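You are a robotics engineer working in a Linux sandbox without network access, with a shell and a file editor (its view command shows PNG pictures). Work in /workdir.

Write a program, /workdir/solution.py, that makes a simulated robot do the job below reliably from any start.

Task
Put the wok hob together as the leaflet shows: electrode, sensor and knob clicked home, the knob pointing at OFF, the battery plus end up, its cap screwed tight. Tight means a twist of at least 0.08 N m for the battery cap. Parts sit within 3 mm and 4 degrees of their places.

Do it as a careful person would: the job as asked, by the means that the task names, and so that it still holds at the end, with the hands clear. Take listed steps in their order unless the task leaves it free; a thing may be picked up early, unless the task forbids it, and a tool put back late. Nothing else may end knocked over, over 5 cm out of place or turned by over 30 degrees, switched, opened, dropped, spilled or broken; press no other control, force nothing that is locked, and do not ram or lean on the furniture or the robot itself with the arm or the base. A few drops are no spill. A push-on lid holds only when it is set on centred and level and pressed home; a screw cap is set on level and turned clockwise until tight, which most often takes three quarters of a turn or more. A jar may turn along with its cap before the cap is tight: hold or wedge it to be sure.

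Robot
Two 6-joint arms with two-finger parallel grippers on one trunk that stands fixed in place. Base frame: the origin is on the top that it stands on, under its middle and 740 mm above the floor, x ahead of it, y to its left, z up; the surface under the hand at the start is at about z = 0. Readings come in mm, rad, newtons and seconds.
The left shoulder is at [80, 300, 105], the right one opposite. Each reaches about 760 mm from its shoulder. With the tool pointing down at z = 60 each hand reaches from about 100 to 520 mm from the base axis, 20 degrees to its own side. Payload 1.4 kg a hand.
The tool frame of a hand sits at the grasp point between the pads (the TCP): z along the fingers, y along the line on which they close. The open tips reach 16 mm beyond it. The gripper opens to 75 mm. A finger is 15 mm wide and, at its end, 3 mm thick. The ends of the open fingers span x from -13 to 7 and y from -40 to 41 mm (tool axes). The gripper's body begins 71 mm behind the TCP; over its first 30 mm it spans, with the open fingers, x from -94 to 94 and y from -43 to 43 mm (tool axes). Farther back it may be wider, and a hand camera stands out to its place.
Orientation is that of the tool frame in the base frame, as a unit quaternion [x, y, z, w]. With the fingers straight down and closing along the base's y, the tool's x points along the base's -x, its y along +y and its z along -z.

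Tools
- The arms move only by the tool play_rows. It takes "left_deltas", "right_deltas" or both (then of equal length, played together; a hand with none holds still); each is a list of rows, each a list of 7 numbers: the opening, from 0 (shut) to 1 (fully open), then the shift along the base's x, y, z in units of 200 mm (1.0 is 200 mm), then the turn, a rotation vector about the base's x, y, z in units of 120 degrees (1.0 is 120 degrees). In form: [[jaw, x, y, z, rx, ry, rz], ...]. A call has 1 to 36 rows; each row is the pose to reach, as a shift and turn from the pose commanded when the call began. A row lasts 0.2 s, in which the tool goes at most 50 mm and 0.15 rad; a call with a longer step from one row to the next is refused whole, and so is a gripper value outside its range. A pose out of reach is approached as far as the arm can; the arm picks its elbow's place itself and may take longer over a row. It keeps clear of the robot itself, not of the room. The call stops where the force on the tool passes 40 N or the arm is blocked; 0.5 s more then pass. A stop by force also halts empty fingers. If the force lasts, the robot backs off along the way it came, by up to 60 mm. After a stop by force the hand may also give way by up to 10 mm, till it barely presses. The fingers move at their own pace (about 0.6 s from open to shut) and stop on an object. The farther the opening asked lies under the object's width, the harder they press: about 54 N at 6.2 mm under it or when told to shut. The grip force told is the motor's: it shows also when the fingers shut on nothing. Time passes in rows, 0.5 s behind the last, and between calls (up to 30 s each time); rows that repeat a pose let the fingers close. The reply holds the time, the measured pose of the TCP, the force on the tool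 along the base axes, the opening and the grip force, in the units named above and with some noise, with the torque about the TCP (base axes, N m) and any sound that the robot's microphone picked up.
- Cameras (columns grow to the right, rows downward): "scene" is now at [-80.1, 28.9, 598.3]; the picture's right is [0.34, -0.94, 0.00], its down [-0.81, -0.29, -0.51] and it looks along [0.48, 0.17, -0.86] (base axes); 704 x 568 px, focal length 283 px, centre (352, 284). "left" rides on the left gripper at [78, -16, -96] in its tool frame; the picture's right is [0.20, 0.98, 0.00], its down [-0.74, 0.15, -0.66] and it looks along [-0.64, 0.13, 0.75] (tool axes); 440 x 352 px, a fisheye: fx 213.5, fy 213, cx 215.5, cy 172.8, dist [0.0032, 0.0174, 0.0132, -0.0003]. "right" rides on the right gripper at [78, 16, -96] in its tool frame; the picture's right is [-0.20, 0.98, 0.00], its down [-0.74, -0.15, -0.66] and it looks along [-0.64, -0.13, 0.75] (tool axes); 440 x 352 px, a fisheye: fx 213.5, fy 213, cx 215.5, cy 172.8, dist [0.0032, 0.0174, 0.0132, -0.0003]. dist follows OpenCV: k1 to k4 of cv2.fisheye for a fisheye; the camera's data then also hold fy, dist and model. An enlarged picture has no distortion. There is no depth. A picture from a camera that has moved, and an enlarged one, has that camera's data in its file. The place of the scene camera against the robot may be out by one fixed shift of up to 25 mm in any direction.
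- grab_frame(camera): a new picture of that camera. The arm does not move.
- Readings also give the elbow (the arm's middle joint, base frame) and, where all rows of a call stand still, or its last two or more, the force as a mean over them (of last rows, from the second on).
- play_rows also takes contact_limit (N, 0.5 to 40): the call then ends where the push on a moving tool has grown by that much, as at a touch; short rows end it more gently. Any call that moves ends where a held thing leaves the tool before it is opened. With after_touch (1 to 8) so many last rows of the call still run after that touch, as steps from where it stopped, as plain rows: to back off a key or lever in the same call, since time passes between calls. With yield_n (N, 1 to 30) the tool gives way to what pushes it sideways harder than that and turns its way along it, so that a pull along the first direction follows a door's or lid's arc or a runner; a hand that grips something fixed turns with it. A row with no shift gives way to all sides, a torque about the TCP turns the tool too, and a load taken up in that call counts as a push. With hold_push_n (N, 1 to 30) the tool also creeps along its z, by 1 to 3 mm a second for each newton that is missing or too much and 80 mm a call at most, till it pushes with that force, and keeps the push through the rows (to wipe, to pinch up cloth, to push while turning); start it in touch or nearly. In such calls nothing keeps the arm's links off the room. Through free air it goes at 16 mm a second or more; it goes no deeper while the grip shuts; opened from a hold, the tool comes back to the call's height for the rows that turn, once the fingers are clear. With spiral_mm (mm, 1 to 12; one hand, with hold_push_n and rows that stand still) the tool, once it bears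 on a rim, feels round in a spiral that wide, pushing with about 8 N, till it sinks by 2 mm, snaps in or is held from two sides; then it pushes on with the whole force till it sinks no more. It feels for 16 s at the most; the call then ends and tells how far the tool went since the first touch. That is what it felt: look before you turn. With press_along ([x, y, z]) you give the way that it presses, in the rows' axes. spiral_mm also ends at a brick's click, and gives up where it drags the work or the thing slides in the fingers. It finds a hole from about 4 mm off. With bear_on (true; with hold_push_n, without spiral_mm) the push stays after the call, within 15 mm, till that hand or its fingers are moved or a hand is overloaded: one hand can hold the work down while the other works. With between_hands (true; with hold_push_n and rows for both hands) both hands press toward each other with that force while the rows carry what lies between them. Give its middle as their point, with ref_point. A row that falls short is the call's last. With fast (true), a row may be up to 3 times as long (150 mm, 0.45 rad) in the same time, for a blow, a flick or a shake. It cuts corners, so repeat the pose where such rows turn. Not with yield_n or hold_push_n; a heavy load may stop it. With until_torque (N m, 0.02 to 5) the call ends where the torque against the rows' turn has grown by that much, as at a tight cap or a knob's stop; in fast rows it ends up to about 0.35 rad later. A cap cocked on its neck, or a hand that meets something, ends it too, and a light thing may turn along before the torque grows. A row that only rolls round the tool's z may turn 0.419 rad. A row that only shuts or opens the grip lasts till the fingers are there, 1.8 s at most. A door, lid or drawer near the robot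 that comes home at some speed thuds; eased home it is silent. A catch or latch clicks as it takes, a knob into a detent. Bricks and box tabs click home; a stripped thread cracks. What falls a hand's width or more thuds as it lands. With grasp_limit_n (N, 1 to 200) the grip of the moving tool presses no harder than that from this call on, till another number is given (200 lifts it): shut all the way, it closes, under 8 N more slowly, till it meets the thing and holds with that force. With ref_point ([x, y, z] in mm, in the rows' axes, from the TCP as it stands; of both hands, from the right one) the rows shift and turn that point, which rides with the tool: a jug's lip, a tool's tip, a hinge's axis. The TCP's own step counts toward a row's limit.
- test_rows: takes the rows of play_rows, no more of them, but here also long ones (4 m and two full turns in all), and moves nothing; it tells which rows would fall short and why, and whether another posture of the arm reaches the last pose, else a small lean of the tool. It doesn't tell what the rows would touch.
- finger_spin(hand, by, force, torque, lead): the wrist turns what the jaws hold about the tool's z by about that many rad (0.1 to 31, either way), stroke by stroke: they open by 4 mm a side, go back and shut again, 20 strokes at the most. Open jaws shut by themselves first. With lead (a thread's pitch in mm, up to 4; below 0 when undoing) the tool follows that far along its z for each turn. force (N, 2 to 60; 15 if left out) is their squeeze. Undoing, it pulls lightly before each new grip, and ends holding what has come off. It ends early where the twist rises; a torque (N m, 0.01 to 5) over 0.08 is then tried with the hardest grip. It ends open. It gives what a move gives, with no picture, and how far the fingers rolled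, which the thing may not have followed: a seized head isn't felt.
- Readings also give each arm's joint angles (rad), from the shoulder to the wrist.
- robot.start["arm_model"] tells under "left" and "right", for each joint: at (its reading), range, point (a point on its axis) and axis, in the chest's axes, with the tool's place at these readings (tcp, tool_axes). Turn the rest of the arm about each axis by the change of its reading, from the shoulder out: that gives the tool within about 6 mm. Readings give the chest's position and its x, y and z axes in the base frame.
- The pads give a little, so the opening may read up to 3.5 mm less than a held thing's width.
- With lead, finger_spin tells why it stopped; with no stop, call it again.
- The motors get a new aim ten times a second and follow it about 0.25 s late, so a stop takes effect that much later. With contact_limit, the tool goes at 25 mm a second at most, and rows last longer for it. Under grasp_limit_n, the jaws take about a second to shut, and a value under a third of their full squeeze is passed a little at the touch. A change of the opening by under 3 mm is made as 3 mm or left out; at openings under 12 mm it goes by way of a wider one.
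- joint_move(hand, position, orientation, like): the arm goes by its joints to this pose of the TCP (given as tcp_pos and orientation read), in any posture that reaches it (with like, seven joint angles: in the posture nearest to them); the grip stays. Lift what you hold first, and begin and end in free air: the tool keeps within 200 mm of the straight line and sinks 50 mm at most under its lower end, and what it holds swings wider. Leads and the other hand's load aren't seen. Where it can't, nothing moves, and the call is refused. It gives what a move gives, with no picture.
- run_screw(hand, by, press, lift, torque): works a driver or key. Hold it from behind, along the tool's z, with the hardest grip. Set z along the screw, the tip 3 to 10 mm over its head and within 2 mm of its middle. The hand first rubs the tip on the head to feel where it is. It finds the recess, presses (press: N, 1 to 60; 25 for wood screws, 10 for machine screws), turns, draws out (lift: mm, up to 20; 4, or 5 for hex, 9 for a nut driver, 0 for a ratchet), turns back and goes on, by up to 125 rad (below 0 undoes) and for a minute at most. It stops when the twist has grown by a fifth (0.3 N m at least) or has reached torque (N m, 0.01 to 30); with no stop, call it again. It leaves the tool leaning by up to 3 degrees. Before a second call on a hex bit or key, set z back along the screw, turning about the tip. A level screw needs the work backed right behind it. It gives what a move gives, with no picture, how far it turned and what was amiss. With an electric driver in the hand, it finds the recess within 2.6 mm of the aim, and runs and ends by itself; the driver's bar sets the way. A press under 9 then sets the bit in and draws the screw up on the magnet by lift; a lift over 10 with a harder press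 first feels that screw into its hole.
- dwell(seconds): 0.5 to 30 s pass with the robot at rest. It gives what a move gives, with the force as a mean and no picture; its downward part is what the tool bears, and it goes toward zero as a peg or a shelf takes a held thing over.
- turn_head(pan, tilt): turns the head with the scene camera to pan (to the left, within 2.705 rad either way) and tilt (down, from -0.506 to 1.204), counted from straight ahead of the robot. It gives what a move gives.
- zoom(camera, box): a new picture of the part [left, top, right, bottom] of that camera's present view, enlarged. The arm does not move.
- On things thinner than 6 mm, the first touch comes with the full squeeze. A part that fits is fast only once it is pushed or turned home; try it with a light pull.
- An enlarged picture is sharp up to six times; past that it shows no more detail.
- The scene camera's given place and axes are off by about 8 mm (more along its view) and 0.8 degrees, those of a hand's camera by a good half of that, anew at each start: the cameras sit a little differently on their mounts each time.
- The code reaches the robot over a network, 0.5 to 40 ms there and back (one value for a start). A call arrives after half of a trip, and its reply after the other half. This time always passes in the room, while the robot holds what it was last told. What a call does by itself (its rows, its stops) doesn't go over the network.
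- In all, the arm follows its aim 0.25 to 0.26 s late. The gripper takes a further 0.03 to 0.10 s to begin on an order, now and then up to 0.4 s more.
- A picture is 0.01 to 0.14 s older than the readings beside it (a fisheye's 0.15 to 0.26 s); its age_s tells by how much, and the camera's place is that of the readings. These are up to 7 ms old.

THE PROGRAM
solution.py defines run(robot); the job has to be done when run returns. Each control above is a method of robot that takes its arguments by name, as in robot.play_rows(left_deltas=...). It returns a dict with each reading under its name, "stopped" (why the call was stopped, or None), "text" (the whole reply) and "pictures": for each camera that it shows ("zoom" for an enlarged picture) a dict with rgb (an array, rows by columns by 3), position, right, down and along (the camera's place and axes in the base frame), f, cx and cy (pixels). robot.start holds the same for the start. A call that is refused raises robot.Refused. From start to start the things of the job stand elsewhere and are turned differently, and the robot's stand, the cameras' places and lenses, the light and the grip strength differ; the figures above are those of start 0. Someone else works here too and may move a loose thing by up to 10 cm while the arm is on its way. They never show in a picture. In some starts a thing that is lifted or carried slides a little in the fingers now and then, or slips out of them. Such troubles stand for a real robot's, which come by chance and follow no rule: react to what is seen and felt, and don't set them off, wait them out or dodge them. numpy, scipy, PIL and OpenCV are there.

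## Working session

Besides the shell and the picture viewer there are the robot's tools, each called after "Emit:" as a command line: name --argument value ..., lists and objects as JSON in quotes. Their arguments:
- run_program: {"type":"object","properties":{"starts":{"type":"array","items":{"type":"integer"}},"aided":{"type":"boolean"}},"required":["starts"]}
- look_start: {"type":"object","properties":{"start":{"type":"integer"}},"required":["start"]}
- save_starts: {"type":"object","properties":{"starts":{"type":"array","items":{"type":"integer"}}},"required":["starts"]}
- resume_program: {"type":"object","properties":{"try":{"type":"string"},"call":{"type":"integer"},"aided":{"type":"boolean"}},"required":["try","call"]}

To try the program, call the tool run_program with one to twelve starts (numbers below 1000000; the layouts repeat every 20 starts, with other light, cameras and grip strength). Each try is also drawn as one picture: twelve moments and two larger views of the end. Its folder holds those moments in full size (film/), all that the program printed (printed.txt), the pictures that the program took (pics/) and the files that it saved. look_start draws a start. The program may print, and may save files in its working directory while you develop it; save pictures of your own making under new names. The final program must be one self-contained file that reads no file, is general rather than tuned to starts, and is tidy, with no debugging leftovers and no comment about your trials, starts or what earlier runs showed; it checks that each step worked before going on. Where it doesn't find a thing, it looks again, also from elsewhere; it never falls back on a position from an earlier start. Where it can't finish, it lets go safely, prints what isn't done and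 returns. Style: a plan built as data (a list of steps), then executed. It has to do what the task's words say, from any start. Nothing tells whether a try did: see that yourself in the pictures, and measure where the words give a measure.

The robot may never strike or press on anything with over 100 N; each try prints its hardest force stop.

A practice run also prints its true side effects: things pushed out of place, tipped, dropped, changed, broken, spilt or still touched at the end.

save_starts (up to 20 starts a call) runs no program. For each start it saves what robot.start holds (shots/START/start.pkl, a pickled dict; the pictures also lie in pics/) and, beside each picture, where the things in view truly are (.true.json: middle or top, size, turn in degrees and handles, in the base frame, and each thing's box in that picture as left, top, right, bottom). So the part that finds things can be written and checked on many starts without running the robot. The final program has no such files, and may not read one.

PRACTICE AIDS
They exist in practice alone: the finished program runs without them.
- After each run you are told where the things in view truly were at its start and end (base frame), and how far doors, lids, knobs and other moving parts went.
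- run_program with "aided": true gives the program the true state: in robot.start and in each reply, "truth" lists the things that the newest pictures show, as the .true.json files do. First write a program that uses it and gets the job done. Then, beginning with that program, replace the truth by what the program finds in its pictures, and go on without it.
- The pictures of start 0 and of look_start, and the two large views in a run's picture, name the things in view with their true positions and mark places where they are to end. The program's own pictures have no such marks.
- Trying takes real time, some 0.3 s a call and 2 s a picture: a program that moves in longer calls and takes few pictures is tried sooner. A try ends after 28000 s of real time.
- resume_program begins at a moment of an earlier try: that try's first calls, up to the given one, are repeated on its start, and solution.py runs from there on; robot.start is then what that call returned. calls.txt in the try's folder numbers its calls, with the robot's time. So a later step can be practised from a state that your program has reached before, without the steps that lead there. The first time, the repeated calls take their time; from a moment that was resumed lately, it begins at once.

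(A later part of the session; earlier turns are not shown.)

```bash
cd /workdir; cat src/e_cell.py src/f_parts.py src/g_look.py
```

```text
# ---------------------------------------------------------------- the work cell: moving about and looking

class Link:
    """Passes calls to the robot and keeps its latest readings."""

    def __init__(self, robot):
        self.robot, self.reading, self.heard = robot, robot.start, ''

    def call(self, name, **arguments):
        try:
            reply = getattr(self.robot, name)(**arguments)
        except self.robot.Refused as refusal:
            raise Trouble(f'{name} was refused: {refusal}') from None
        if 'left_tcp_pos' in reply:
            self.reading = reply
        self.heard += ' '.join(line for line in reply['text'].splitlines() if 'heard' in line)
        return reply


PARKED = np.array([-0.25, -0.6, 1.75, 0.6, np.pi / 2, 0])
POSTURE_NOISE = np.diag(np.repeat([0.35, 0.08 * DEG], 3) ** 2)


class Cell:
    """The two arms, the three cameras and what stands between them."""

    def __init__(self, robot):
        self.link = Link(robot)
        self.arms = {hand: Arm(self.link, hand, robot.start) for hand in ('left', 'right')}
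        self.lenses = {name: View(picture, name) for name, picture in robot.start['pictures'].items()}
        self.parts = {part.name: part for part in make_parts()}
        self.wood = {name: np.zeros((0, 3)) for name in self.lenses}

    def other(self, arm):
        return next(a for a in self.arms.values() if a is not arm)

    def things(self, but=()):
        return [(HOB + BOARD, WORLD)] + [(p.solids, p.T) for p in self.parts.values()
                                         if p.T is not None and p not in but]

    def feet(self):
        """What the robot stands on: the arms' plates and the foot of the head's mast."""
        return [([box((-38, 38), (-102, 102), (0, 20), 'black', pose(p=arm.foot)), tube(0, 62, 0, 20, 'black', (20, 0))],
                 arm.base()) for arm in self.arms.values()]

    @property
    def middle_line(self):
        return self.arms['left'].base()[1, 3]

    # ------------------------------------------------------------ free moves

    def room(self, arm, q, points, things=None, enough=30.0, opening=FULL_OPENING, other=None):
        """The free room at the postures q: from the arm and points of its hand to the things, and to the robot itself."""
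        frames = arm.frames(q)
        balls, hand = arm.balls(frames), place(frames[6], points)
        things = things or self.things([arm.load]) + [(KEEP_CLEAR, WORLD)]
        outer, radii = balls[:, 3:], arm.radii[3:]
        to_things = np.minimum(np.minimum(distance(things, hand, enough), hand[..., 2]).min(1),
                               (np.minimum(distance(things, outer, enough + 50), outer[..., 2]) - radii).min(1))
        other, posture = self.other(arm), other
        theirs = other.frames(other.q if posture is None else posture)
        mast = apply(arm.base(), np.linspace((20, 0, 20), (-120, 0, 560), 12))
        fixed = np.vstack([other.balls(theirs), mast, apply(theirs[6], other.hand_points(other.opening, False)[::4])])
        sizes = np.r_[other.radii, [50] * len(mast), [15] * (len(fixed) - len(mast) - len(other.radii))] + 12

        def apart(a, a_size, b, b_size):
            square = (a * a).sum(-1)[..., :, None] + (b * b).sum(-1)[..., None, :] - 2 * a @ np.swapaxes(b, -1, -2)
            return (np.sqrt(np.abs(square)) - np.reshape(a_size, (-1, 1)) - b_size).min((-1, -2))

        points = arm.hand_points(opening, False)
        padding = np.where(points[:, 0] < 10, np.clip(8 - points[:, 2] / 5, 0, 24), 4)
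        to_robot = [apart(place(frames[6], points), 0, fixed, sizes), apart(outer, radii, fixed, sizes)]
        for frames in (frames, arm.chain(q)):
            balls = arm.balls(frames)
            to_robot += [apart(place(frames[6], points), padding, balls[:, :9], arm.radii[:9]),
                         apart(place(frames[6], points), 0, balls[:, 9:13], arm.radii[9:13]),
                         apart(balls[:, 15:], arm.radii[15:] + 20, balls[:, :7], arm.radii[:7])]
        return to_things, np.min(to_robot, 0)

    def route(self, arm, goal, opening):
        """Corners of a clear way to the joint angles goal, or None."""
        start, points = arm.q, arm.hand_points(opening, False)
        if arm.load is not None:
            points = np.vstack([points, apply(arm.load.in_hand, arm.load.points)])

        def room(q):
            return np.minimum(*self.room(arm, q, points, opening=opening))

        ends = np.array([start, goal])
        end_room, end_places = room(ends), place(arm.frames(ends)[6], points[::20])

        def clear(a, b):
            q = np.linspace(a, b, int(np.abs(b - a) @ [550, 550, 450, 250, 200, 130] / 25) + 2)
            away = norm(place(arm.frames(q)[6], points[::20])[:, None] - end_places, axis=-1).min(-1)
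            return (room(q) > np.minimum(22, (end_room - 3 + 0.15 * away).min(1))).all()

        if clear(start, goal):
            return [goal]

        def raised(q):
            T = arm.frames(q)[6]
            outward = np.cross(unit((T[:3, 3] - apply(arm.base(), arm.foot)) * [1, 1, 0]), Z)
            found = [arm.joints(moved(T, Z * up, outward * lean * DEG))
                     for up, lean in ((40, 0), (40, 10), (90, 0), (90, 20), (160, 10), (160, 35))]
            return [[]] + [[r] for r in found if arm.slack(r) > 0.02 and clear(q, r)]

        def length(way):
            return sum(np.abs(b - a) @ [1.3, 1.3, 1.1, 1, 1, 0.8] for a, b in zip(way, way[1:]))

        pairs = list(itertools.product(raised(start), raised(goal)))
        half = (start + goal) / 2
        middles = [[np.array([half[0], lift, elbow, 1.0, np.pi / 2, half[5]])]
                   for lift, elbow in ((0.0, 1.4), (-0.4, 1.8), (-0.2, 1.3))]
        middles += [[np.array([q[0], -0.2, 1.4, 1.0, np.pi / 2, q[5]]) for q in ends]]
        for group in ([[]], middles):
            for way in sorted(([start, *a, *m, *b, goal] for a, b in pairs for m in group), key=length)[:50]:
                if all(clear(a, b) for a, b in zip(way, way[1:])):
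                    return way[1:]
        return None

    def travel(self, arm, goal, opening=None):
        """Takes the arm through free air to the joint angles goal."""
        way = self.route(arm, goal, max(arm.opening, opening or 0))
        if way is None:
            raise Trouble(f'the {arm.hand} arm has no clear way')
        if opening is not None:
            arm.jaw = opening
        arm.trim, arm.bias = np.eye(4), np.zeros(6)
        stop = arm.follow([q + arm.give(q) for q in way], pace=1.0 if arm.load is None else 0.8, rest=2)
        if stop:
            raise Trouble(f'the {arm.hand} arm was stopped: {stop}')

    def park(self, arm):
        if np.abs(arm.q - PARKED).max() > 0.1:
            self.travel(arm, PARKED)

    # ------------------------------------------------------------ pictures

    def camera_pose(self, camera):
        return self.lenses[camera].T if camera == 'scene' else self.arms[camera].tool @ self.arms[camera].mount()

    def camera_doubt(self, camera):
        if camera == 'scene':
            return POSTURE_NOISE / 4
        arm = self.arms[camera]
        J = arm.camera_slopes(arm.q)[1]
        return 4 * (J @ arm.spread @ J.T + POSTURE_NOISE)

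    def look(self, camera, points=None, margin=0.0):
        """A picture, enlarged around the points and margin mm more if any are given. None if they are out of view."""
        lens = self.lenses[camera]
        lens.T = self.camera_pose(camera)
        if points is None:
            picture = self.link.call('grab_frame', camera=camera)['pictures'][camera]
        else:
            points = np.reshape(points, (-1, 3))
            pixels = lens.pixels(points)
            if not lens.shows(pixels).any():
                return None
            low, high = np.maximum(pixels.min(0), 0), np.minimum(pixels.max(0), lens.size)
            shape = lens.size / lens.size[0] if camera == 'scene' else np.ones(2)
            extra = 2 * margin * lens.focal[0] / norm(points.mean(0) - lens.T[:3, 3])
            widest = lens.size[0] if camera == 'scene' else 250
            size = shape * np.clip(((high - low + extra) / shape).max(), lens.size[0] / 6, widest)
            low = np.clip((low + high - size) / 2, 0, lens.size - size)
            picture = self.link.call('zoom', camera=camera, box=np.r_[low, low + size].tolist())['pictures']['zoom']
        view = View(picture, camera)
        view.T = lens.T
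        view.robot = [thing for arm in self.arms.values() for thing in arm.bulk()]
        return view

    def sample_wood(self, views):
        """Notes the colour of the board, against which a camera's other colours are judged."""
        for view in views:
            pixels = grid((0, 0), view.size, (30, 30)).reshape(-1, 2)
            on_board = cast([(BOARD + HOB, WORLD)] + view.robot, view.T[:3, 3], view.rays(pixels))[1] == 0
            colours = sample(view.smooth, pixels[None])[0][on_board & view.shows(pixels)]
            self.wood[view.camera] = np.vstack([self.wood[view.camera], colours])

    def landmarks(self, views, T, solids=HOB + BOARD):
        """Sights of the hob for views of one camera whose pose is T, nudged by the first six unknowns."""
        def blockers(view):
            return lambda x: [(s, inv(T @ nudge(x)) @ P) for s, P in view.robot + self.things()[1:]]

        return [Sight(view, solids, lambda x: inv(T @ nudge(x)), blockers(view)) for view in views]

    def find_camera(self, views, doubt):
        """Fits the pose of a camera to the hob in its views, searching as widely as the doubt asks."""
        T, first = views[0].T, views[0]
        start = np.zeros(6)
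        off = np.sqrt(np.trace(doubt[3:, 3:]) + np.trace(doubt[:3, :3]) / norm(T[:3, 3] - 72 * Z) ** 2)
        if off * first.focal[0] > 4:
            tries = []
            for roll in (0, -3 * DEG, 3 * DEG) if off > 2 * DEG else (0,):
                sight, = self.landmarks([first], T @ pose(rot(Z * roll)))
                trace = Trace(first, HOB, sight.place(start), sight.blockers(start))
                if len(trace.at) < 30:
                    continue
                middle = trace.at.mean(0)
                for shift in trace.slides(min(2.5 * off, 0.25) * first.focal[0], 2):
                    turn = T[:3, :3].T @ swing(first.rays(middle + shift), first.rays(middle)) + Z * roll
                    tries.append(fit_edges(self.landmarks([first], T), doubt, np.r_[0, 0, 0, turn], (14, 8, 4)))
            if tries:
                start = max(tries, key=lambda fit: fit.share).x
        return fit_edges(self.landmarks(views, T), doubt, start, (8, 4, 3))

    def take_bearings(self, arm, views):
        """Learns the arm's errors from views of the hob that its camera has just taken."""
        q, doubt = arm.q, self.camera_doubt(arm.hand)
        fit = self.find_camera(views, doubt)
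        note('bearings', arm.hand, fit.share, fit.counts, fit.x[:3], fit.x[3:] / DEG)  # dev
        if fit.share < 0.6 or sum(fit.counts) < 80:
            return False
        known = np.linalg.inv(fit.spread)
        alone = np.linalg.inv(known - 0.999 * np.linalg.inv(doubt))
        arm.fixes.append((q, views[0].T @ nudge(alone @ known @ fit.x), np.linalg.inv(alone + POSTURE_NOISE)))
        arm.learn()
        for view in views:
            view.T = view.T @ nudge(fit.x)
        self.sample_wood(views)
        return True

    # ------------------------------------------------------------ getting to know the place

    def raise_arms(self):
        """Lifts both hands from where they start and swings them out of the head camera's view."""
        for arm in self.arms.values():
            up = arm.ideal_joints(moved(arm.aim, (-10, 0, 150), -32 * DEG * Y))
            arm.follow([up, PARKED])

    def find_hob(self):
        """Finds the hob with the head camera, which fixes the world frame and that camera's true pose in it."""
        for pan in (0.15, 0.6, -0.35):
            self.link.call('turn_head', pan=pan, tilt=1.0)
            view = self.lenses['scene'] = View(self.link.call('grab_frame', camera='scene')['pictures']['scene'], 'scene')
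            view.robot, tries = [], []
            doubt = np.diag(np.repeat([25, 1.5 * DEG], 3) ** 2)
            for y, yaw in itertools.product(range(-150, 400, 130), (0, -8 * DEG, 8 * DEG)):
                hob = pose(rot(Z * yaw), (370, y, 0))
                trace = Trace(view, HOB, inv(view.told) @ hob, spacing=3)
                if len(trace.at) > 50:
                    at = view.pixels(apply(hob, 72 * Z)) + trace.slides(0.11 * view.focal[0])[0]
                    hob[:2, 3] = view.on_level(at, 72)[:2]
                    T = inv(hob) @ view.told
                    fit = fit_edges(self.landmarks([view], T, HOB), doubt, reaches=(10, 6, 3, 3))
                    tries.append((fit.share, T @ nudge(fit.x)))
            for _, view.T in sorted(tries, key=lambda t: -t[0])[:3]:
                views = [self.look('scene', HOB[0].corners, 15)]
                if views[0] is None:
                    continue
                views[0].robot = []
                fit = self.find_camera(views, doubt / 9)
                note('hob', fit.share, [round(t[0], 2) for t in tries])  # dev
                if fit.share < 0.75:
                    continue
                view.T = views[0].T = view.T @ nudge(fit.x)
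                stand = view.T @ inv(view.told)
                R = rot(Z * heading(stand[:3, 0]))
                for arm in self.arms.values():
                    arm.stand = pose(R, (view.T[:3, 3] - R @ view.told[:3, 3]) * [1, 1, 0])
                views += [self.look('scene', [(x, y, 0) for x in (-170, 170) for y in ys])
                          for ys in ((100, 420), (-420, -100))]
                fit = fit_edges(self.landmarks([v for v in views if v], view.T), doubt / 25, reaches=(6, 4, 3))
                view.T = view.T @ nudge(fit.x)
                self.sample_wood(v for v in views if v)
                note('scene', np.array(fit.shares), fit.x[:3], fit.x[3:] / DEG, inv(arm.stand)[:3, 3])  # dev
                return
        raise Trouble('the hob is not in sight')

    def viewpoints(self, arm, target, distances, heights, lowest):
        """Joint angles at which the hand's camera sees the target above its fingertips, with the hand in free air."""
        poses = []
        for far, height, side, roll in itertools.product(distances, heights, range(0, 360, 20), range(0, 360, 30)):
            R = rot(Z * side * DEG) @ rot(Y * (90 + height) * DEG) @ rot(Z * roll * DEG)
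            poses.append(pose(R @ rot(-20 * DEG * X), target - far * R[:, 2]))
        q = arm.joints(np.array(poses) @ inv(arm.mount()))
        q = q[arm.slack(q) > 0.1]
        frames, points = arm.frames(q), arm.hand_points(FULL_OPENING, False)
        free = np.minimum(*self.room(arm, q, points, enough=45)) > 40
        return q[free & (place(frames[6], points)[..., 2].min(1) > lowest) & (frames[6][:, 2, 2] < -0.3)]

    def calibrate(self, arm):
        """Shows the hob to the hand's camera from the postures that tell most about the arm's errors."""
        options = self.viewpoints(arm, np.array([0, 0, 72.0]), (230, 290, 360), (30, 45, 60, 75), 150)
        noise = 4 * POSTURE_NOISE
        for _ in range(12):
            poses, J = arm.camera_slopes(options)
            gain = np.linalg.slogdet(J @ arm.spread @ np.swapaxes(J, 1, 2) + noise)[1]
            if not arm.fixes:
                gain = poses[:, 2, 3] / 30
            best = np.argmax(gain - 0.8 * norm(options - arm.q, axis=1))
            q, options = options[best], np.delete(options, best, 0)
            if self.route(arm, q, FULL_OPENING) is None:
                continue
            self.travel(arm, q)
            views = [self.look(arm.hand), self.look(arm.hand, HOB[0].corners)]
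            self.take_bearings(arm, [v for v in views if v])
            if len(arm.fixes) >= 7:
                note('errors', arm.errors[:3], arm.errors[3:18] / DEG, arm.errors[18:21], arm.errors[21:] / DEG)  # dev
                return
        raise Trouble(f'the {arm.hand} camera does not make out the hob')


# ---------------------------------------------------------------- the parts and the ways to hold them

PAD = np.array([-0.5, 0, 10.0])     # the middle of a fingertip's pad in the tool's frame
ANY_PITCH = np.arange(-180, 180, 7.5)
STEEP_PITCH = np.arange(-7.5, 40, 7.5)


@dataclass
class Grip:
    """Where the pads may take a part: on a band of its height, width apart, with their middle at one of the spots."""
    width: float
    band: tuple
    spots: list
    pitches: object = field(default_factory=lambda: ANY_PITCH)
    frames: tuple = (WORLD,)
    spare: float = 12.0
    cost: float = 0.0

    def holds(self):
        """The tool's poses in the part's frame, each with a cost that grows as the line of contact gets shorter."""
        for spot, pitch, back in itertools.product(self.spots, self.pitches, (0, 1.2, 2.4, 3.6)):
            T = pose(rot(Y * (180 - pitch) * DEG), spot) @ pose(p=-PAD - Z * back)
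            line = apply(inv(T), [(spot[0], spot[1], z) for z in np.arange(*self.band, 0.25)])
            sides = FINGER[0].planes[(np.abs(FINGER[0].planes[:, 1]) < 0.1) & (FINGER[0].planes[:, 2] > -0.9)]
            contact = 0.25 * np.clip(-(line @ sides[:, :3].T + sides[:, 3]).max(1) / 3, 0, 1).sum()
            if contact > 2.5:
                for frame in self.frames:
                    yield frame @ T, self, self.cost + 8 / contact


def turns(count, first=0.0):
    return [pose(rot(Z * (first + 2 * np.pi * i / count))) for i in range(count)]


def by_ends(length):
    """The grip of a lying pin by its two ends, good for pulling it out of a tight spot."""
    return Grip(length, (-3, 3), [(0, 0, 0)], np.arange(-30, 31, 15), (pose(rot(X * 90 * DEG), Z * length / 2),
                                                                     pose(rot(X * -90 * DEG), Z * length / 2)), cost=1.5)


@dataclass(eq=False)
class Part:
    name: str
    solids: list
    grips: list
    rests: tuple = (0, 90, 180)     # the tilts, in degrees, at which it may be put down
    symmetry: int = 24              # in how many turns about its axis it looks alike; 24 stands for round
    weight: float = 0.3
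    T: object = None
    last_seen: object = None
    in_hand: object = None
    seated: bool = False

    def __post_init__(self):
        corners = np.vstack([s.skin(4) for s in self.solids])
        self.height, self.radius = corners[:, 2].max(), norm(corners[:, :2], axis=1).max()
        self.middle, self.reach = Z * self.height / 2, np.hypot(self.radius, self.height / 2)
        self.points = skin(self.solids, max(4, self.reach / 6))
        self.hull = corners[ConvexHull(corners).vertices]
        self.spins = np.array(turns(self.symmetry))
        self.regular_holds = [hold for grip in self.grips for hold in grip.holds()]
        self.set_holds()

    def set_holds(self, more=()):
        poses, self.hold_grips, costs = zip(*self.regular_holds, *more)
        self.holds, self.hold_costs = np.array(poses), np.array(costs)

    @property
    def round(self):
        return self.symmetry == 24

    @property
    def centre(self):
        return apply(self.T, self.middle)

    def lose(self):
        self.last_seen, self.T, self.seated = self.centre, None, False

    def resting(self, spot, tilt, yaw):
        """Its pose when it rests with its middle over the spot."""
        T = pose(rot(Z * yaw) @ rot(Y * tilt), spot) @ pose(p=-self.middle)
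        return moved(T, Z * (spot[2] - apply(T, self.hull)[:, 2].min()))

    def attitudes(self):
        """The ways in which it may be found lying, in groups from likely to unlikely."""
        def tilted(*tilts):
            return [T @ pose(rot(Y * tilt * DEG)) for tilt in tilts for T in turns(1 if tilt % 180 == 0 else 16)]

        if self.height > 3 * self.radius:
            return tilted(0, 90, 180), tilted(68, 112, 45, 135)
        return tilted(0), tilted(12, 28, 90, 180), tilted(50, 150)

    def tidy(self, T):
        """The same pose, with a round part's meaningless turn set so that its y axis lies level."""
        if not self.round:
            return T
        return pose(rot(Z * heading(T[:3, 2])) @ rot(Y * np.arccos(np.clip(T[2, 2], -1, 1))), T[:3, 3])


def make_parts():
    def wall(radius, height):
        return [(0, radius, height), (0, -radius, height)]

    return [Part('electrode', ELECTRODE, [Grip(12.4, (9, 25), [(0, 0, 17.5), (0, 0, 19)]), by_ends(35)], (90,)),
            Part('sensor', SENSOR, [Grip(13, (9, 22), [(0, 0, 16.5), (0, 0, 18)]), by_ends(37)], (90,)),
            Part('burner head', BURNER_HEAD, [Grip(32, (24, 39.5), [(0, 0, 33)], np.arange(-45, 61, 7.5))], (0,),
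                 weight=1.7),
            Part('flame ring', FLAME_RING, [Grip(13.8, (0, 13.5), wall(41.2, 11.5), STEEP_PITCH, spare=9)], (0,),
                 weight=1.8),
            Part('ring cover', RING_COVER, [Grip(20.8, (6.6, 13.8), wall(39.6, 11), STEEP_PITCH, spare=9)], (0,),
                 weight=1.5),
            Part('crown', CROWN, [Grip(38, (10, 21.4), [(0, 0, 15.5)])]),
            Part('crown cover', CROWN_COVER, [Grip(42, (7, 14), [(0, 0, 10.5)])]),
            Part('collar', COLLAR, [Grip(47.4, (0.5, 8.3), [(0, 0, 7), (0, 0, 2)])]),
            Part('battery', BATTERY, [Grip(14, (0, 49), [(0, 0, 45), (0, 0, 48)]), by_ends(50.5)], (0, 90)),
            Part('knob', KNOB, [Grip(38, (0, 12), [(0, 0, 8)], frames=turns(24))], symmetry=1),
            Part('battery cap', CAP, [Grip(30, (0, 23.5), [(0, 0, 14)])]),
            Part('wok stand', WOK_STAND, [Grip(6.3, (62, 73.5), [(50, 0, 64), (-50, 0, 64)], np.arange(-15, 61, 7.5),
                                               turns(1, 45 * DEG), 14)], (0,), 4, weight=4.0)]


# ---------------------------------------------------------------- measuring parts

@dataclass
class Finding:
    """Where a part is, how well the pictures bear that out, and the cameras' poses that go with it."""
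    T: np.ndarray
    share: float
    cameras: dict


def measure(cell, part, views, T, doubt, reach=3.0):
    """Fits a part, about T give or take doubt (mm, degrees), together with the cameras, to the views."""
    names = sorted({view.camera for view in views})
    prior = block_diag(np.diag((np.array(doubt) * np.repeat([1, DEG], 3)) ** 2), *map(cell.camera_doubt, names))
    about = pose(p=apply(T, part.middle))
    fixed = cell.things([p for p in cell.parts.values() if p is part or not p.seated])
    loose = cell.things([p for p in cell.parts.values() if p is part or p.seated])[1:]

    def at(x):
        return about @ nudge(x) @ inv(about) @ T

    def eye(view, x):
        return view.T @ nudge(x[6 + 6 * names.index(view.camera):])

    def sight(view, solids, where, weight):
        def blockers(x):
            C = inv(eye(view, x))
            return [(s, C @ P) for s, P in fixed + loose + [(part.solids, at(x))] if s is not solids] + [
                (s, inv(view.T) @ P) for s, P in view.robot]

        return Sight(view, solids, lambda x: inv(eye(view, x)) @ where(x), blockers, weight,
                     view.focal[0] / norm(about[:3, 3] - view.T[:3, 3]))

    sights = [sight(view, part.solids, at, 1.0) for view in views]
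    sights += [sight(view, solids, lambda x, P=P: P, 0.5) for view in views for solids, P in fixed]
    fit = fit_edges(sights, prior, reaches=np.geomspace(reach, 0.3, 3 + int(np.log2(reach))))
    counts = fit.counts[:len(views)]
    found = Finding(at(fit.x), np.dot(fit.shares[:len(views)], counts) / (sum(counts) + 8),
                    {view.camera: eye(view, fit.x) for view in views})
    note('measure', part.name, [v.id for v in views], found.share, np.array(fit.shares[:len(views)]), counts, 'x', fit.x[:3], fit.x[3:6] / DEG, 'cam', fit.x[6:9], 'hob', np.array(fit.shares[len(views)::len(fixed)]))  # dev
    for v in views:  # dev
        if found.share > _LOG['views'][v.id].get('share', -1): _LOG['views'][v.id].update(share=found.share, fitT=found.cameras[v.camera], fit=(part.name, found.T))  # dev
    return found


SURE_SHARE, LEAST_SHARE = 0.72, 0.5


def observe(cell, arm, part, guesses, doubt, also=()):
    """Measures a part with the hand's and the head's camera, beginning with each guess till one fits; None if none does.

    The pictures take in the points also. The arm is told how far its camera turned out to be from where it was read."""
    points = np.vstack([apply(guesses[0], part.hull), *also])
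    views = [view for view in (cell.look(arm.hand, points, 8), cell.look('scene', points, 15)) if view]

    def starts():
        yield from guesses
        for T, view in itertools.product(guesses, views):
            C, middle = inv(view.T), apply(T, part.middle)
            trace = Trace(view, part.solids, C @ T, [(s, C @ P) for s, P in view.robot + cell.things([part])])
            far = norm(middle - view.T[:3, 3])
            for shift in trace.slides(9 * view.focal[0] / far) if len(trace.at) > 30 else ():
                shift = view.T[:3, 3] + far * view.rays(view.pixels(middle) + shift) - middle
                if norm(shift) > 0.7:
                    yield moved(T, shift)

    best = Finding(None, 0.0, {})
    for T in starts() if views else ():
        best = max(best, measure(cell, part, views, T, doubt), key=lambda found: found.share)
        if best.share > SURE_SHARE:
            break
    if best.share < LEAST_SHARE:
        return None
    if arm.hand in best.cameras:
        arm.trim = best.cameras[arm.hand] @ inv(cell.camera_pose(arm.hand)) @ arm.trim
    return best.T
```

```bash
cd /workdir; cat src/c_vision.py src/g_search.py
```

```text
# ---------------------------------------------------------------- pictures and edge fitting

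class View:
    """A picture with its lens; `told` is the camera's pose as read, `T` the best guess of the true one."""

    def __init__(self, picture, camera):
        self.camera = camera
        self.rgb = np.asarray(picture['rgb'], np.float32)
        self.size = np.array(self.rgb.shape[1::-1])
        self.focal = np.array([picture['f'], picture.get('fy', picture['f'])], float)
        self.centre = np.array([picture['cx'], picture['cy']], float) - 0.5
        self.bend = picture.get('dist') if picture.get('model') == 'fisheye' else None
        u, _, vt = np.linalg.svd(np.array([picture['right'], picture['down'], picture['along']], float).T)
        self.T = self.told = pose(u @ vt, picture['position'])
        self.smooth = cv2.GaussianBlur(self.rgb, (0, 0), 0.7)

    def stretch(self, angle):
        return 1 + sum(k * angle ** (2 * i + 2) for i, k in enumerate(self.bend))

    def lens(self, p):
        """Pixels of points given in the camera's frame."""
        if self.bend is None:
            return p[..., :2] / np.maximum(p[..., 2:], 1e-3) * self.focal + self.centre
        r = norm(p[..., :2], axis=-1, keepdims=True) + 1e-9
        angle = np.arctan2(r, p[..., 2:])
        return p[..., :2] / r * angle * self.stretch(angle) * self.focal + self.centre

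    def pixels(self, points):
        return self.lens(apply(inv(self.T), points))

    def rays(self, pixels):
        p = (np.asarray(pixels, float) - self.centre) / self.focal
        ahead = np.ones(p.shape[:-1] + (1,))
        if self.bend is not None:
            angle = r = norm(p, axis=-1, keepdims=True) + 1e-9
            for _ in range(8):
                angle = r / self.stretch(angle)
            p, ahead = p / r * np.sin(angle), np.cos(angle)
        return unit(np.concatenate([p, ahead], -1)) @ self.T[:3, :3].T

    def on_level(self, pixels, height):
        rays, eye = self.rays(pixels), self.T[:3, 3]
        return eye + rays * (height - eye[2]) / np.minimum(rays[..., 2:], -1e-3)

    def shrunk(self, by):
        return cv2.resize(self.smooth, None, fx=1 / by, fy=1 / by, interpolation=cv2.INTER_AREA)

    def shows(self, pixels, margin=3):
        inside = ((pixels > margin) & (pixels < self.size - 1 - margin)).all(-1)
        if self.bend is not None:
            inside &= norm((pixels - self.centre) / self.focal, axis=-1) < 1.02
        return inside


def stitch(views, low, high, scale=2.0):
    """One view straight down, at scale pixels a mm from corner low to corner high, made of views from one place."""
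    eye = views[0].T[:3, 3]
    width, height = (np.subtract(high, low)[::-1] * scale).astype(int)
    cx, cy = (high - eye[:2])[::-1] * scale
    picture = dict(rgb=np.zeros((height, width, 3), np.float32), f=scale * eye[2], cx=cx, cy=cy,
                   right=-Y, down=-X, along=-Z, position=eye)
    blank, best = View(picture, None), np.zeros((height, width), np.float32)
    for view in views:
        marks = np.float32([(3, 3), (5, 3), (5, 5), (3, 5)] * view.size / 8)
        warp = cv2.getPerspectiveTransform(marks, np.float32(blank.pixels(eye + 100 * view.rays(marks))))
        inland = np.float32(np.minimum.outer(*(np.bartlett(n) for n in view.size[::-1])))
        inland, rgb = (cv2.warpPerspective(image, warp, (width, height)) for image in (inland, view.rgb))
        better = inland > best
        picture['rgb'][better], best[better] = rgb[better], inland[better]
    return View(picture, views[0].camera)


def grid(low, high, counts):
    """The middles of so many equal cells between two corners."""
    return np.stack(np.meshgrid(*(np.linspace(a, b, 2 * n + 1)[1::2] for a, b, n in zip(low, high, counts))), -1)


def sample(image, pixels):
    pixels = np.asarray(pixels, np.float32)
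    return cv2.remap(image, pixels[..., 0], pixels[..., 1], cv2.INTER_LINEAR, borderMode=cv2.BORDER_REPLICATE)


def grain(image):
    """Two maps that tell the direction of the edges in an image, much alike for weak and strong ones."""
    image = np.log(cv2.GaussianBlur(image, (0, 0), 0.8) + 40)
    gx, gy = cv2.Sobel(image, -1, 1, 0) / 8, cv2.Sobel(image, -1, 0, 1) / 8
    size = (gx * gx + gy * gy).sum(2) + 0.025 ** 2
    return [cv2.GaussianBlur(f.sum(2) / size, (0, 0), 0.8) for f in (gx * gx - gy * gy, 2 * gx * gy)]


def shifted_sums(image, pixels, weights, reach):
    """The weighted sum of an image over some pixels, for each shift of them by up to reach."""
    steps = np.arange(-reach, reach + 1)
    u, v = (np.clip(p.astype(int)[:, None] + steps, 0, n - 1) for p, n in zip(pixels.T, image.shape[::-1]))
    return np.tensordot(np.float32(weights), image[v[:, :, None], u[:, None]], 1)


def peaks(score, apart):
    """The pixels at which a map is highest within so many pixels, the highest first."""
    v, u = np.nonzero(score == cv2.dilate(score, np.ones((2 * apart + 1, 2 * apart + 1))))
    return np.stack([u, v], 1)[np.argsort(-score[v, u])]


class Trace:
    """The edges of some solids that a view shows, and the picture's edges that lie near them."""

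    def __init__(self, view, solids, T, blockers=(), spacing=5.0):
        """T and the blockers' poses are in the camera's frame."""
        self.view = view
        eye = inv(T)[:3, 3]
        edges = []
        for solid in solids:
            step = spacing * max(norm(solid.centre - eye), 60) / view.focal[0]
            edges += solid.edges(eye, lambda length: int(min(length / step, 30 + length / step / 4, 220) + 0.5))
        points, along, outline = map(np.concatenate, zip(*edges))
        p = apply(T, points)
        keep = np.flatnonzero(view.shows(view.lens(p)) & (p[:, 2] > 15))
        p = p[keep]
        keep = keep[(cast([(solids, T), *blockers], np.zeros(3), unit(p))[0] > norm(p, axis=1) - 0.4)
                    & (norm(np.cross(along[keep] @ T[:3, :3].T, unit(p)), axis=1) > 0.25)]
        self.points, self.along, self.outline = points[keep], along[keep], outline[keep]
        self.lay(T)

    def lay(self, T):
        self.at = self.view.lens(apply(T, self.points))
        self.tangent = unit(self.view.lens(apply(T, self.points + 0.05 * self.along)) - self.at)
        self.normal = self.tangent[:, ::-1] * [1, -1]

    def search(self, reach):
        """Finds the strongest picture edges across each model edge, within reach pixels."""
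        self.offsets, self.strength = np.zeros((2, len(self.at), 4))
        if not len(self.at):
            return
        steps = np.arange(-int(reach) - 2, int(reach) + 3)
        line = self.at[:, None] + steps[:, None] * self.normal[:, None]
        colour = sum(sample(self.view.smooth, line + k * self.tangent[:, None]) for k in (-1.5, 0, 1.5)) / 3
        slope = norm(colour[:, 2:] - colour[:, :-2], axis=2)
        a, b, c = slope[:, :-2], slope[:, 1:-1], slope[:, 2:]
        contrast = (b - 3) / (colour[:, 2:-2].mean(2) + 50)
        strength = np.where((b > a) & (b >= c) & (contrast > 0.025), contrast / (np.abs(contrast) + 0.12), 0)
        place = steps[2:-2] + 0.5 * (a - c) / np.minimum(a - 2 * b + c, -1e-6)
        best = np.argsort(-strength, axis=1)[:, :4]
        self.strength = np.take_along_axis(strength, best, 1)
        self.offsets = np.where(self.strength > 0, np.take_along_axis(place, best, 1), 1e3)

    def across(self, T):
        return ((self.view.lens(apply(T, self.points)) - self.at) * self.normal).sum(1)

    def match(self, across, scale):
        """The miss of each edge point against its likeliest picture edge, and the weight of that pairing."""
        miss = self.offsets - across[:, None]
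        weight = self.strength / (1 + (miss / scale) ** 2) ** 2
        rows, best = np.arange(len(miss)), weight.argmax(1)
        return miss[rows, best], weight[rows, best]

    def support(self, T, within=1.2):
        """For each edge point, whether the picture has an edge there."""
        self.lay(T)
        self.search(3)
        return ((np.abs(self.offsets) < within) & (self.strength > 0.22)).any(1)

    def agreement(self, grain, shrink, reach):
        """How well the edges lie along the grain of the shrunk picture, for each shift of up to reach of its pixels."""
        nx, ny = self.normal.T
        return sum(shifted_sums(field, (self.at + 0.5) / shrink, weights, reach)
                   for field, weights in zip(grain, (nx * nx - ny * ny, 2 * nx * ny))) / max(len(nx), 1)

    def slides(self, reach, count=1):
        """The shifts in the picture, up to reach pixels, at which the edges match best."""
        shrink = max(1.0, reach / 30)
        reach = int(np.ceil(reach / shrink))
        score = self.agreement(grain(self.view.shrunk(shrink)), shrink, reach)
        return [(peak - reach) * shrink for peak in peaks(score, 2)[:count]]


@dataclass
class Sight:
    """Solids expected in a view. place(x) is their pose in the camera's frame for the unknowns x."""
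    view: View
    solids: list
    place: object
    blockers: object = lambda x: ()
    weight: float = 1.0
    scale: float = 1.0      # pixels for each unit of the reach of a search


@dataclass
class Fit:
    x: np.ndarray
    spread: np.ndarray
    shares: list
    counts: list

    @property
    def share(self):
        """The part of all expected outline points that the pictures bear out."""
        return float(np.dot(self.shares, self.counts) / max(sum(self.counts), 1))


EDGE_NOISE = 1.0


def fit_edges(sights, prior, start=None, reaches=(10, 5, 3)):
    """Finds the unknowns (zero on average, with covariance or deviations prior) that lay the models on the pictures."""
    prior = np.asarray(prior, float)
    stiffness = np.diag(prior ** -2.0) if prior.ndim == 1 else np.linalg.inv(prior)
    x = np.zeros(len(prior)) if start is None else np.array(start, float)
    for reach in reaches:
        traces = [Trace(s.view, s.solids, s.place(x), s.blockers(x)) for s in sights]
        slopes = []
        for s, trace in zip(sights, traces):
            trace.search(max(3, reach * s.scale))
            slopes.append(np.stack([trace.across(s.place(x + step)) for step in 1e-5 * np.eye(len(x))], 1) / 1e-5)
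        step = np.zeros(len(x))
        for narrow in np.geomspace(0.6, 0.2, 8):
            A, b = stiffness.copy(), -stiffness @ (x + step)
            for s, trace, J in zip(sights, traces, slopes):
                miss, weight = trace.match(J @ step, max(0.8, narrow * max(3, reach * s.scale)))
                weight = weight * s.weight / EDGE_NOISE ** 2
                A, b = A + J.T @ (J * weight[:, None]), b + J.T @ (weight * miss)
            step += np.linalg.solve(A, b)
        x = x + step
    found = [trace.support(s.place(x))[trace.outline] for s, trace in zip(sights, traces)]
    return Fit(x, np.linalg.inv(A), [f.mean() if len(f) else 0.0 for f in found], [len(f) for f in found])


# ---------------------------------------------------------------- searching for parts

# Ranges of lightness, redness and blueness, as logarithms against the colour of the board's wood.
PAINTS = {'black': ((-3, -0.1), (-0.23, -0.08), (0.24, 0.45)), 'white': ((-0.1, 1.2), (-0.24, -0.12), (0.21, 0.38)),
          'brass': ((-0.8, 0.9), (-0.13, 0.2), (-0.65, -0.24)), 'copper': ((-0.9, 0.5), (0.15, 0.5), (-0.62, -0.06)),
          'green': ((-1, 0.3), (-0.95, -0.35), (-0.3, 0.1)), 'red': ((-1.3, -0.2), (0.55, 1.1), (0.08, 0.34)),
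          'steel': ((-0.35, 0.5), (-0.2, -0.1), (0.175, 0.27))}
CLEAR_FIT, FAIR_FIT = 0.8, 0.6
WORK_AREA = np.array([(-330.0, -480), (210, 520)])


def likeness(rgb, wood, paint):
    """How much colours look like a paint, from 0 to 1."""
    r, g, b = np.moveaxis(np.log((rgb + 8) / np.float32(wood + 8)), -1, 0)
    result = 1
    for value, (low, high), soft in zip((g, r - g, b - g - 0.1 * np.minimum(g, 0)), PAINTS[paint], (0.2, 0.06, 0.04)):
        result = result * np.clip(1 + np.minimum(value - low, high - value) / soft, 0, 1)
    return result


class Survey:
    """A plan view of some of the work area, in which parts are looked for by their colours and shapes."""

    def __init__(self, cell, camera, around=None, radius=0, tile=200):
        low, high = WORK_AREA if around is None else np.clip([around[:2] - radius, around[:2] + radius], *WORK_AREA)
        high = np.maximum(high, low + 40)
        middles = grid(low, high, np.ceil((high - low) / tile).astype(int)).reshape(-1, 2)
        views = [cell.look(camera, (*middle, 12), 0.62 * tile) for middle in middles]
        views = [view for view in views if view] or [cell.look(camera, apply(cell.camera_pose(camera), 100 * Z), 100)]
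        self.view = view = stitch(views, low, high)
        self.cell, self.robot, wood = cell, views[0].robot, np.median(cell.wood[camera], 0)
        self.eye, self.small = view.T[:3, 3], view.shrunk(2)
        self.grain = grain(self.small)
        self.paints = {paint: likeness(self.small, wood, paint) * self.small.any(2) for paint in PAINTS}
        self.rays = view.rays(grid((0, 0), view.size, view.size // 4))
        x, y, _ = np.moveaxis(view.on_level(grid((0, 0), view.size, view.size // 4), 12), -1, 0)
        on_case = cast([(HOB[:1], WORLD)], self.eye, self.rays.reshape(-1, 3))[1].reshape(x.shape) == 0
        self.unexplained = np.float32(on_case | (x < 160))
        self.explain(self.robot + cell.feet() + [(HOB[2:], WORLD)] + cell.things()[1:])

    def explain(self, things):
        which = cast(things, self.eye, self.rays.reshape(-1, 3))[1].reshape(self.unexplained.shape)
        self.unexplained *= cv2.erode(np.float32(which < 0), np.ones((3, 3)))

    def spots(self, part):
        """Pixels at which there is a patch of the part's colour and size, the likeliest first."""
        paint, n = part.solids[0].paint, int(part.reach / 2) + 5
        rays = unit(np.insert(grid((-2 * n - 1,) * 2, (2 * n + 1,) * 2, (2 * n + 1,) * 2), 2, -2000, axis=2))
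        own = [i for i, solid in enumerate(part.solids) if solid.paint == paint]
        shadow = np.mean([np.isin(cast([(part.solids, T @ spin @ pose(p=-part.middle))], 2000 * Z, rays.reshape(-1, 3))[1], own)
                          for T in part.attitudes()[0] for spin in turns(1 if part.round else 7)], 0).reshape(rays.shape[:2])
        kernel = np.float32(shadow / shadow.sum() - (shadow == 0) / (shadow == 0).sum())
        patches = cv2.resize(self.paints[paint], self.unexplained.shape[::-1], interpolation=cv2.INTER_AREA)
        score = cv2.filter2D(patches * self.unexplained, -1, kernel, borderType=cv2.BORDER_CONSTANT)
        return [4 * p + 2 for p in peaks(score, int(4 + part.reach / 3))[:int(2 + 110 / part.reach)] if score[p[1], p[0]] > 0.15]

    def overlap(self, part, T, blockers, reach):
        """How well the part's colours cover those in the picture, for each shift up to reach, and how much of it shows."""
        corners = self.view.pixels(apply(T, part.hull))
        pixels = grid(corners.min(0) - 16, corners.max(0) + 16, [int(26 + part.reach / 4)] * 2).reshape(-1, 2)
        rays = self.view.rays(pixels)
        depth, which = cast([(part.solids, T)], self.eye, rays)
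        shows = (depth < cast(blockers, self.eye, rays)[0]) & self.view.shows(pixels)
        paints = np.array([s.paint for s in part.solids])[which]
        around = (which < 0) & (sample(self.unexplained, pixels[None] / 4)[0] > 0.5)
        right, area = np.zeros((2, 2 * reach + 1, 2 * reach + 1))
        for paint in sorted({s.paint for s in part.solids}):
            own, main = shows & (paints == paint), paint == part.solids[0].paint
            right += shifted_sums(self.paints[paint], pixels[own] / 2, np.full(own.sum(), 2 - main), reach)
            area += own.sum() * (2 - main)
            if main or paint == 'copper':
                area += shifted_sums(self.paints[paint], pixels[around] / 2, np.full(around.sum(), 0.7), reach)
        return right / np.maximum(area, 1), shows.sum() / max((which >= 0).sum(), 1)

    def trace(self, part, T, blockers):
        C = inv(self.view.T)
        return Trace(self.view, part.solids, C @ T, [(s, C @ P) for s, P in blockers])

    def slide(self, part, T, blockers, reach):
        """The best match, and the pose with it, as a part at T is shifted by up to reach mm."""
        score = self.overlap(part, T, blockers, reach)[0]
        score *= 0.3 + np.maximum(self.trace(part, T, blockers).agreement(self.grain, 2, reach), 0)
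        centre = apply(T, part.middle)
        there = self.view.on_level(self.view.pixels(centre) + 2 * (peaks(score, 1)[0] - reach), centre[2])
        return score.max(), moved(T, there - centre)

    def grounded(self, part, T):
        """The pose along the line of sight at which the part rests on what is under it."""
        centre = apply(T, part.middle)
        way = unit(self.eye - centre)
        shifts = np.outer(np.arange(-40, 60, 0.5), way)
        points = apply(T, np.vstack([part.points, part.hull])) + shifts[:, None]
        room = np.minimum(distance(self.cell.things([part]) + [(UNDER_BOARD, WORLD)], points, 3), points[..., 2]).min(1)
        free = (room[:-1] > -0.2) | ((room[:-1] > -2) & (room[1:] < room[:-1] + 0.03))
        return moved(T, shifts[free.argmax()]) if free.any() else T

    def refine(self, part, T, blockers, sunk=False):
        """How well the part fits the picture near T, from 0 to 1, and its pose there."""
        C = inv(self.view.T)
        lean = 1 if abs(T[2, 2]) > 0.999 else 3 if abs(T[2, 2]) < 0.01 else 12
        for reaches in ((8, 5), (4, 3)):
            about = pose(p=apply(T, part.middle))
            sight = Sight(self.view, part.solids, lambda x: C @ about @ nudge(x) @ inv(about) @ T,
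                          lambda x: [(s, C @ P) for s, P in blockers])
            fit = fit_edges([sight], np.r_[[1 if sunk else 5] * 2, 0.3, lean * DEG, lean * DEG, 12 * DEG], reaches=reaches)
            T = self.view.T @ sight.place(fit.x)
            T = T if sunk else self.grounded(part, T)
        colour, seen = self.overlap(part, T, blockers, 0)
        trace = self.trace(part, T, blockers)
        borne = trace.support(C @ T) - 0.5
        edges = 0.5 + borne @ np.where(trace.outline, 1, 0.5) / max(trace.outline.sum(), 20)
        return edges * min(1, colour.item() + 0.15) * np.clip(3 * seen - 0.8, 0, 1) - 0.003 * lean, T

    def identify(self, part, pixel, attitudes):
        """The best fit of a part, in one of the attitudes, around a pixel."""
        ray, blockers = self.view.rays(pixel), self.cell.things([part])
        ground = self.eye[2] + ray[2] * min(cast(blockers, self.eye, ray[None])[0][0], -self.eye[2] / ray[2])
        blockers = [([s], P) for solids, P in blockers + self.robot for s in solids
                    if norm(np.cross(apply(P, s.centre) - self.eye, ray)) < s.reach + part.reach + 15]
        tries = []
        for T in attitudes:
            height = ground - apply(T, part.hull - part.middle)[:, 2].min()
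            T = moved(T, self.view.on_level(pixel, height)) @ pose(p=-part.middle)
            tries.append(self.slide(part, T, blockers, int(7 + part.reach / 5)))
        fits = [self.refine(part, pose(p=hole), blockers, sunk=True) for hole in HOLDER_HOLES
                if part.radius < 8 and norm(self.view.pixels(hole + part.middle) - pixel) < 30]
        for _, T in sorted((t for t in tries if t[0] > 0.22), key=first, reverse=True)[:3]:
            if not part.round:
                T = max((self.slide(part, T @ spin, blockers, 4) for spin in turns(20 * part.symmetry)[:20]), key=first)[1]
            if abs(T[2, 2]) < 0.9:
                T = max((self.slide(part, moved(T, turn=Z * yaw * DEG), blockers, 4) for yaw in (-8, 0, 8)), key=first)[1]
            fits.append(self.refine(part, T, blockers))
        return max(fits, key=first, default=(0.0, None))

    def find(self, parts, least):
        """Gives a pose to each of the parts that the view shows; the clearest cases are settled first."""
        best = {part: (0.0, None) for part in parts}

        def accept(part, enough):
            quality, T = best[part]
            if quality > 0 and np.mean(distance(self.cell.things()[1:], apply(T, part.points), 5) < 2) > 0.5:
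                best[part] = 0.0, None
            elif quality > enough:
                part.T = part.tidy(T)
                self.explain([(part.solids, T)])
                note('found', part.name, group, quality, part.centre, np.arccos(T[2, 2]) / DEG, 'true', _true(part.name))  # dev

        for group in range(3):
            for part in sorted((p for p in parts if p.T is None), key=lambda p: -p.reach):
                for attitudes, pixel in itertools.product(part.attitudes()[group:group + 1], self.spots(part)):
                    if best[part][0] <= CLEAR_FIT:
                        best[part] = max(best[part], self.identify(part, pixel, attitudes), key=first)
                accept(part, CLEAR_FIT)
        for part in sorted((p for p in parts if p.T is None), key=lambda p: -best[p][0]):
            accept(part, least)

    def misses(self, part):
        """Whether the place where the part was is in plain view and the part isn't there."""
        colour, seen = self.overlap(part, part.T, self.cell.things([part]) + self.robot, 2)
        return seen > 0.9 and colour.max() < 0.45


def lookouts(cell, near):
    """Brings the hands' cameras over the work area, first where the head camera doesn't see, and surveys from there."""
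    points = np.insert(grid((-300, -410), (150, 450), (18, 34)).reshape(-1, 2), 2, 14, axis=1)
    eye, parked = cell.lenses['scene'].T[:3, 3], [thing for arm in cell.arms.values() for thing in arm.bulk()]
    points = points[distance(cell.things() + parked + cell.feet(), points + 20 * Z, 20) > 12]
    hidden = cast(cell.things() + parked, eye, unit(points - eye))[0] < norm(points - eye, axis=1)
    urge = (hidden * np.where(points[:, 0] < -130, 1, 0.3) + 0.01) * (1 + 5 * sum(norm(points - p, axis=1) < 130 for p in near))
    close = norm(points[:, None] - points, axis=2) < 85
    while urge.any():
        group = close[np.argmax(close @ urge)]
        target, urge[group] = np.average(points[group], 0, urge[group]), 0
        for arm in sorted(cell.arms.values(), key=lambda a: norm(apply(a.base(), a.foot) - target)):
            cell.park(cell.other(arm))
            options = cell.viewpoints(arm, target, (240, 290), (55, 70, 85), 110)
            eyes = (arm.frames(options)[6] @ arm.mount())[:, :3, 3]
            costs = norm(options - arm.q, axis=1) / 10 - unit(eyes - target)[:, 2]
            q = next((q for q in options[np.argsort(costs)[:3]] if cell.route(arm, q, arm.opening)), None)
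            if q is not None:
                cell.travel(arm, q)
                yield Survey(cell, arm.hand, target, 125, 125)
                break


def search(cell, parts, patience=99):
    """Looks for parts: near where they were, then everywhere with the arms away, then from so many lookouts."""
    near = [part.last_seen for part in parts if part.last_seen is not None]

    def surveys():
        for spot in near:
            yield Survey(cell, 'scene', spot, 190)
        for arm in cell.arms.values():
            cell.park(arm)
        yield Survey(cell, 'scene')
        yield from itertools.islice(lookouts(cell, near), patience)

    for number, survey in enumerate(surveys()):
        survey.find(parts, FAIR_FIT if number >= len(near) else CLEAR_FIT)
        if all(part.T is not None for part in parts):
            return


def review(cell):
    """Makes sure that the loose parts still lie where they were seen, and finds those that don't."""
    survey = Survey(cell, 'scene', tile=540)
    gone = [p for p in cell.parts.values() if p.T is not None and not p.seated and survey.misses(p)]
    for part in gone:
        note('GONE', part.name, part.centre, _true(part.name))  # dev
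        part.lose()
    if gone:
        search(cell, gone, 3)
```

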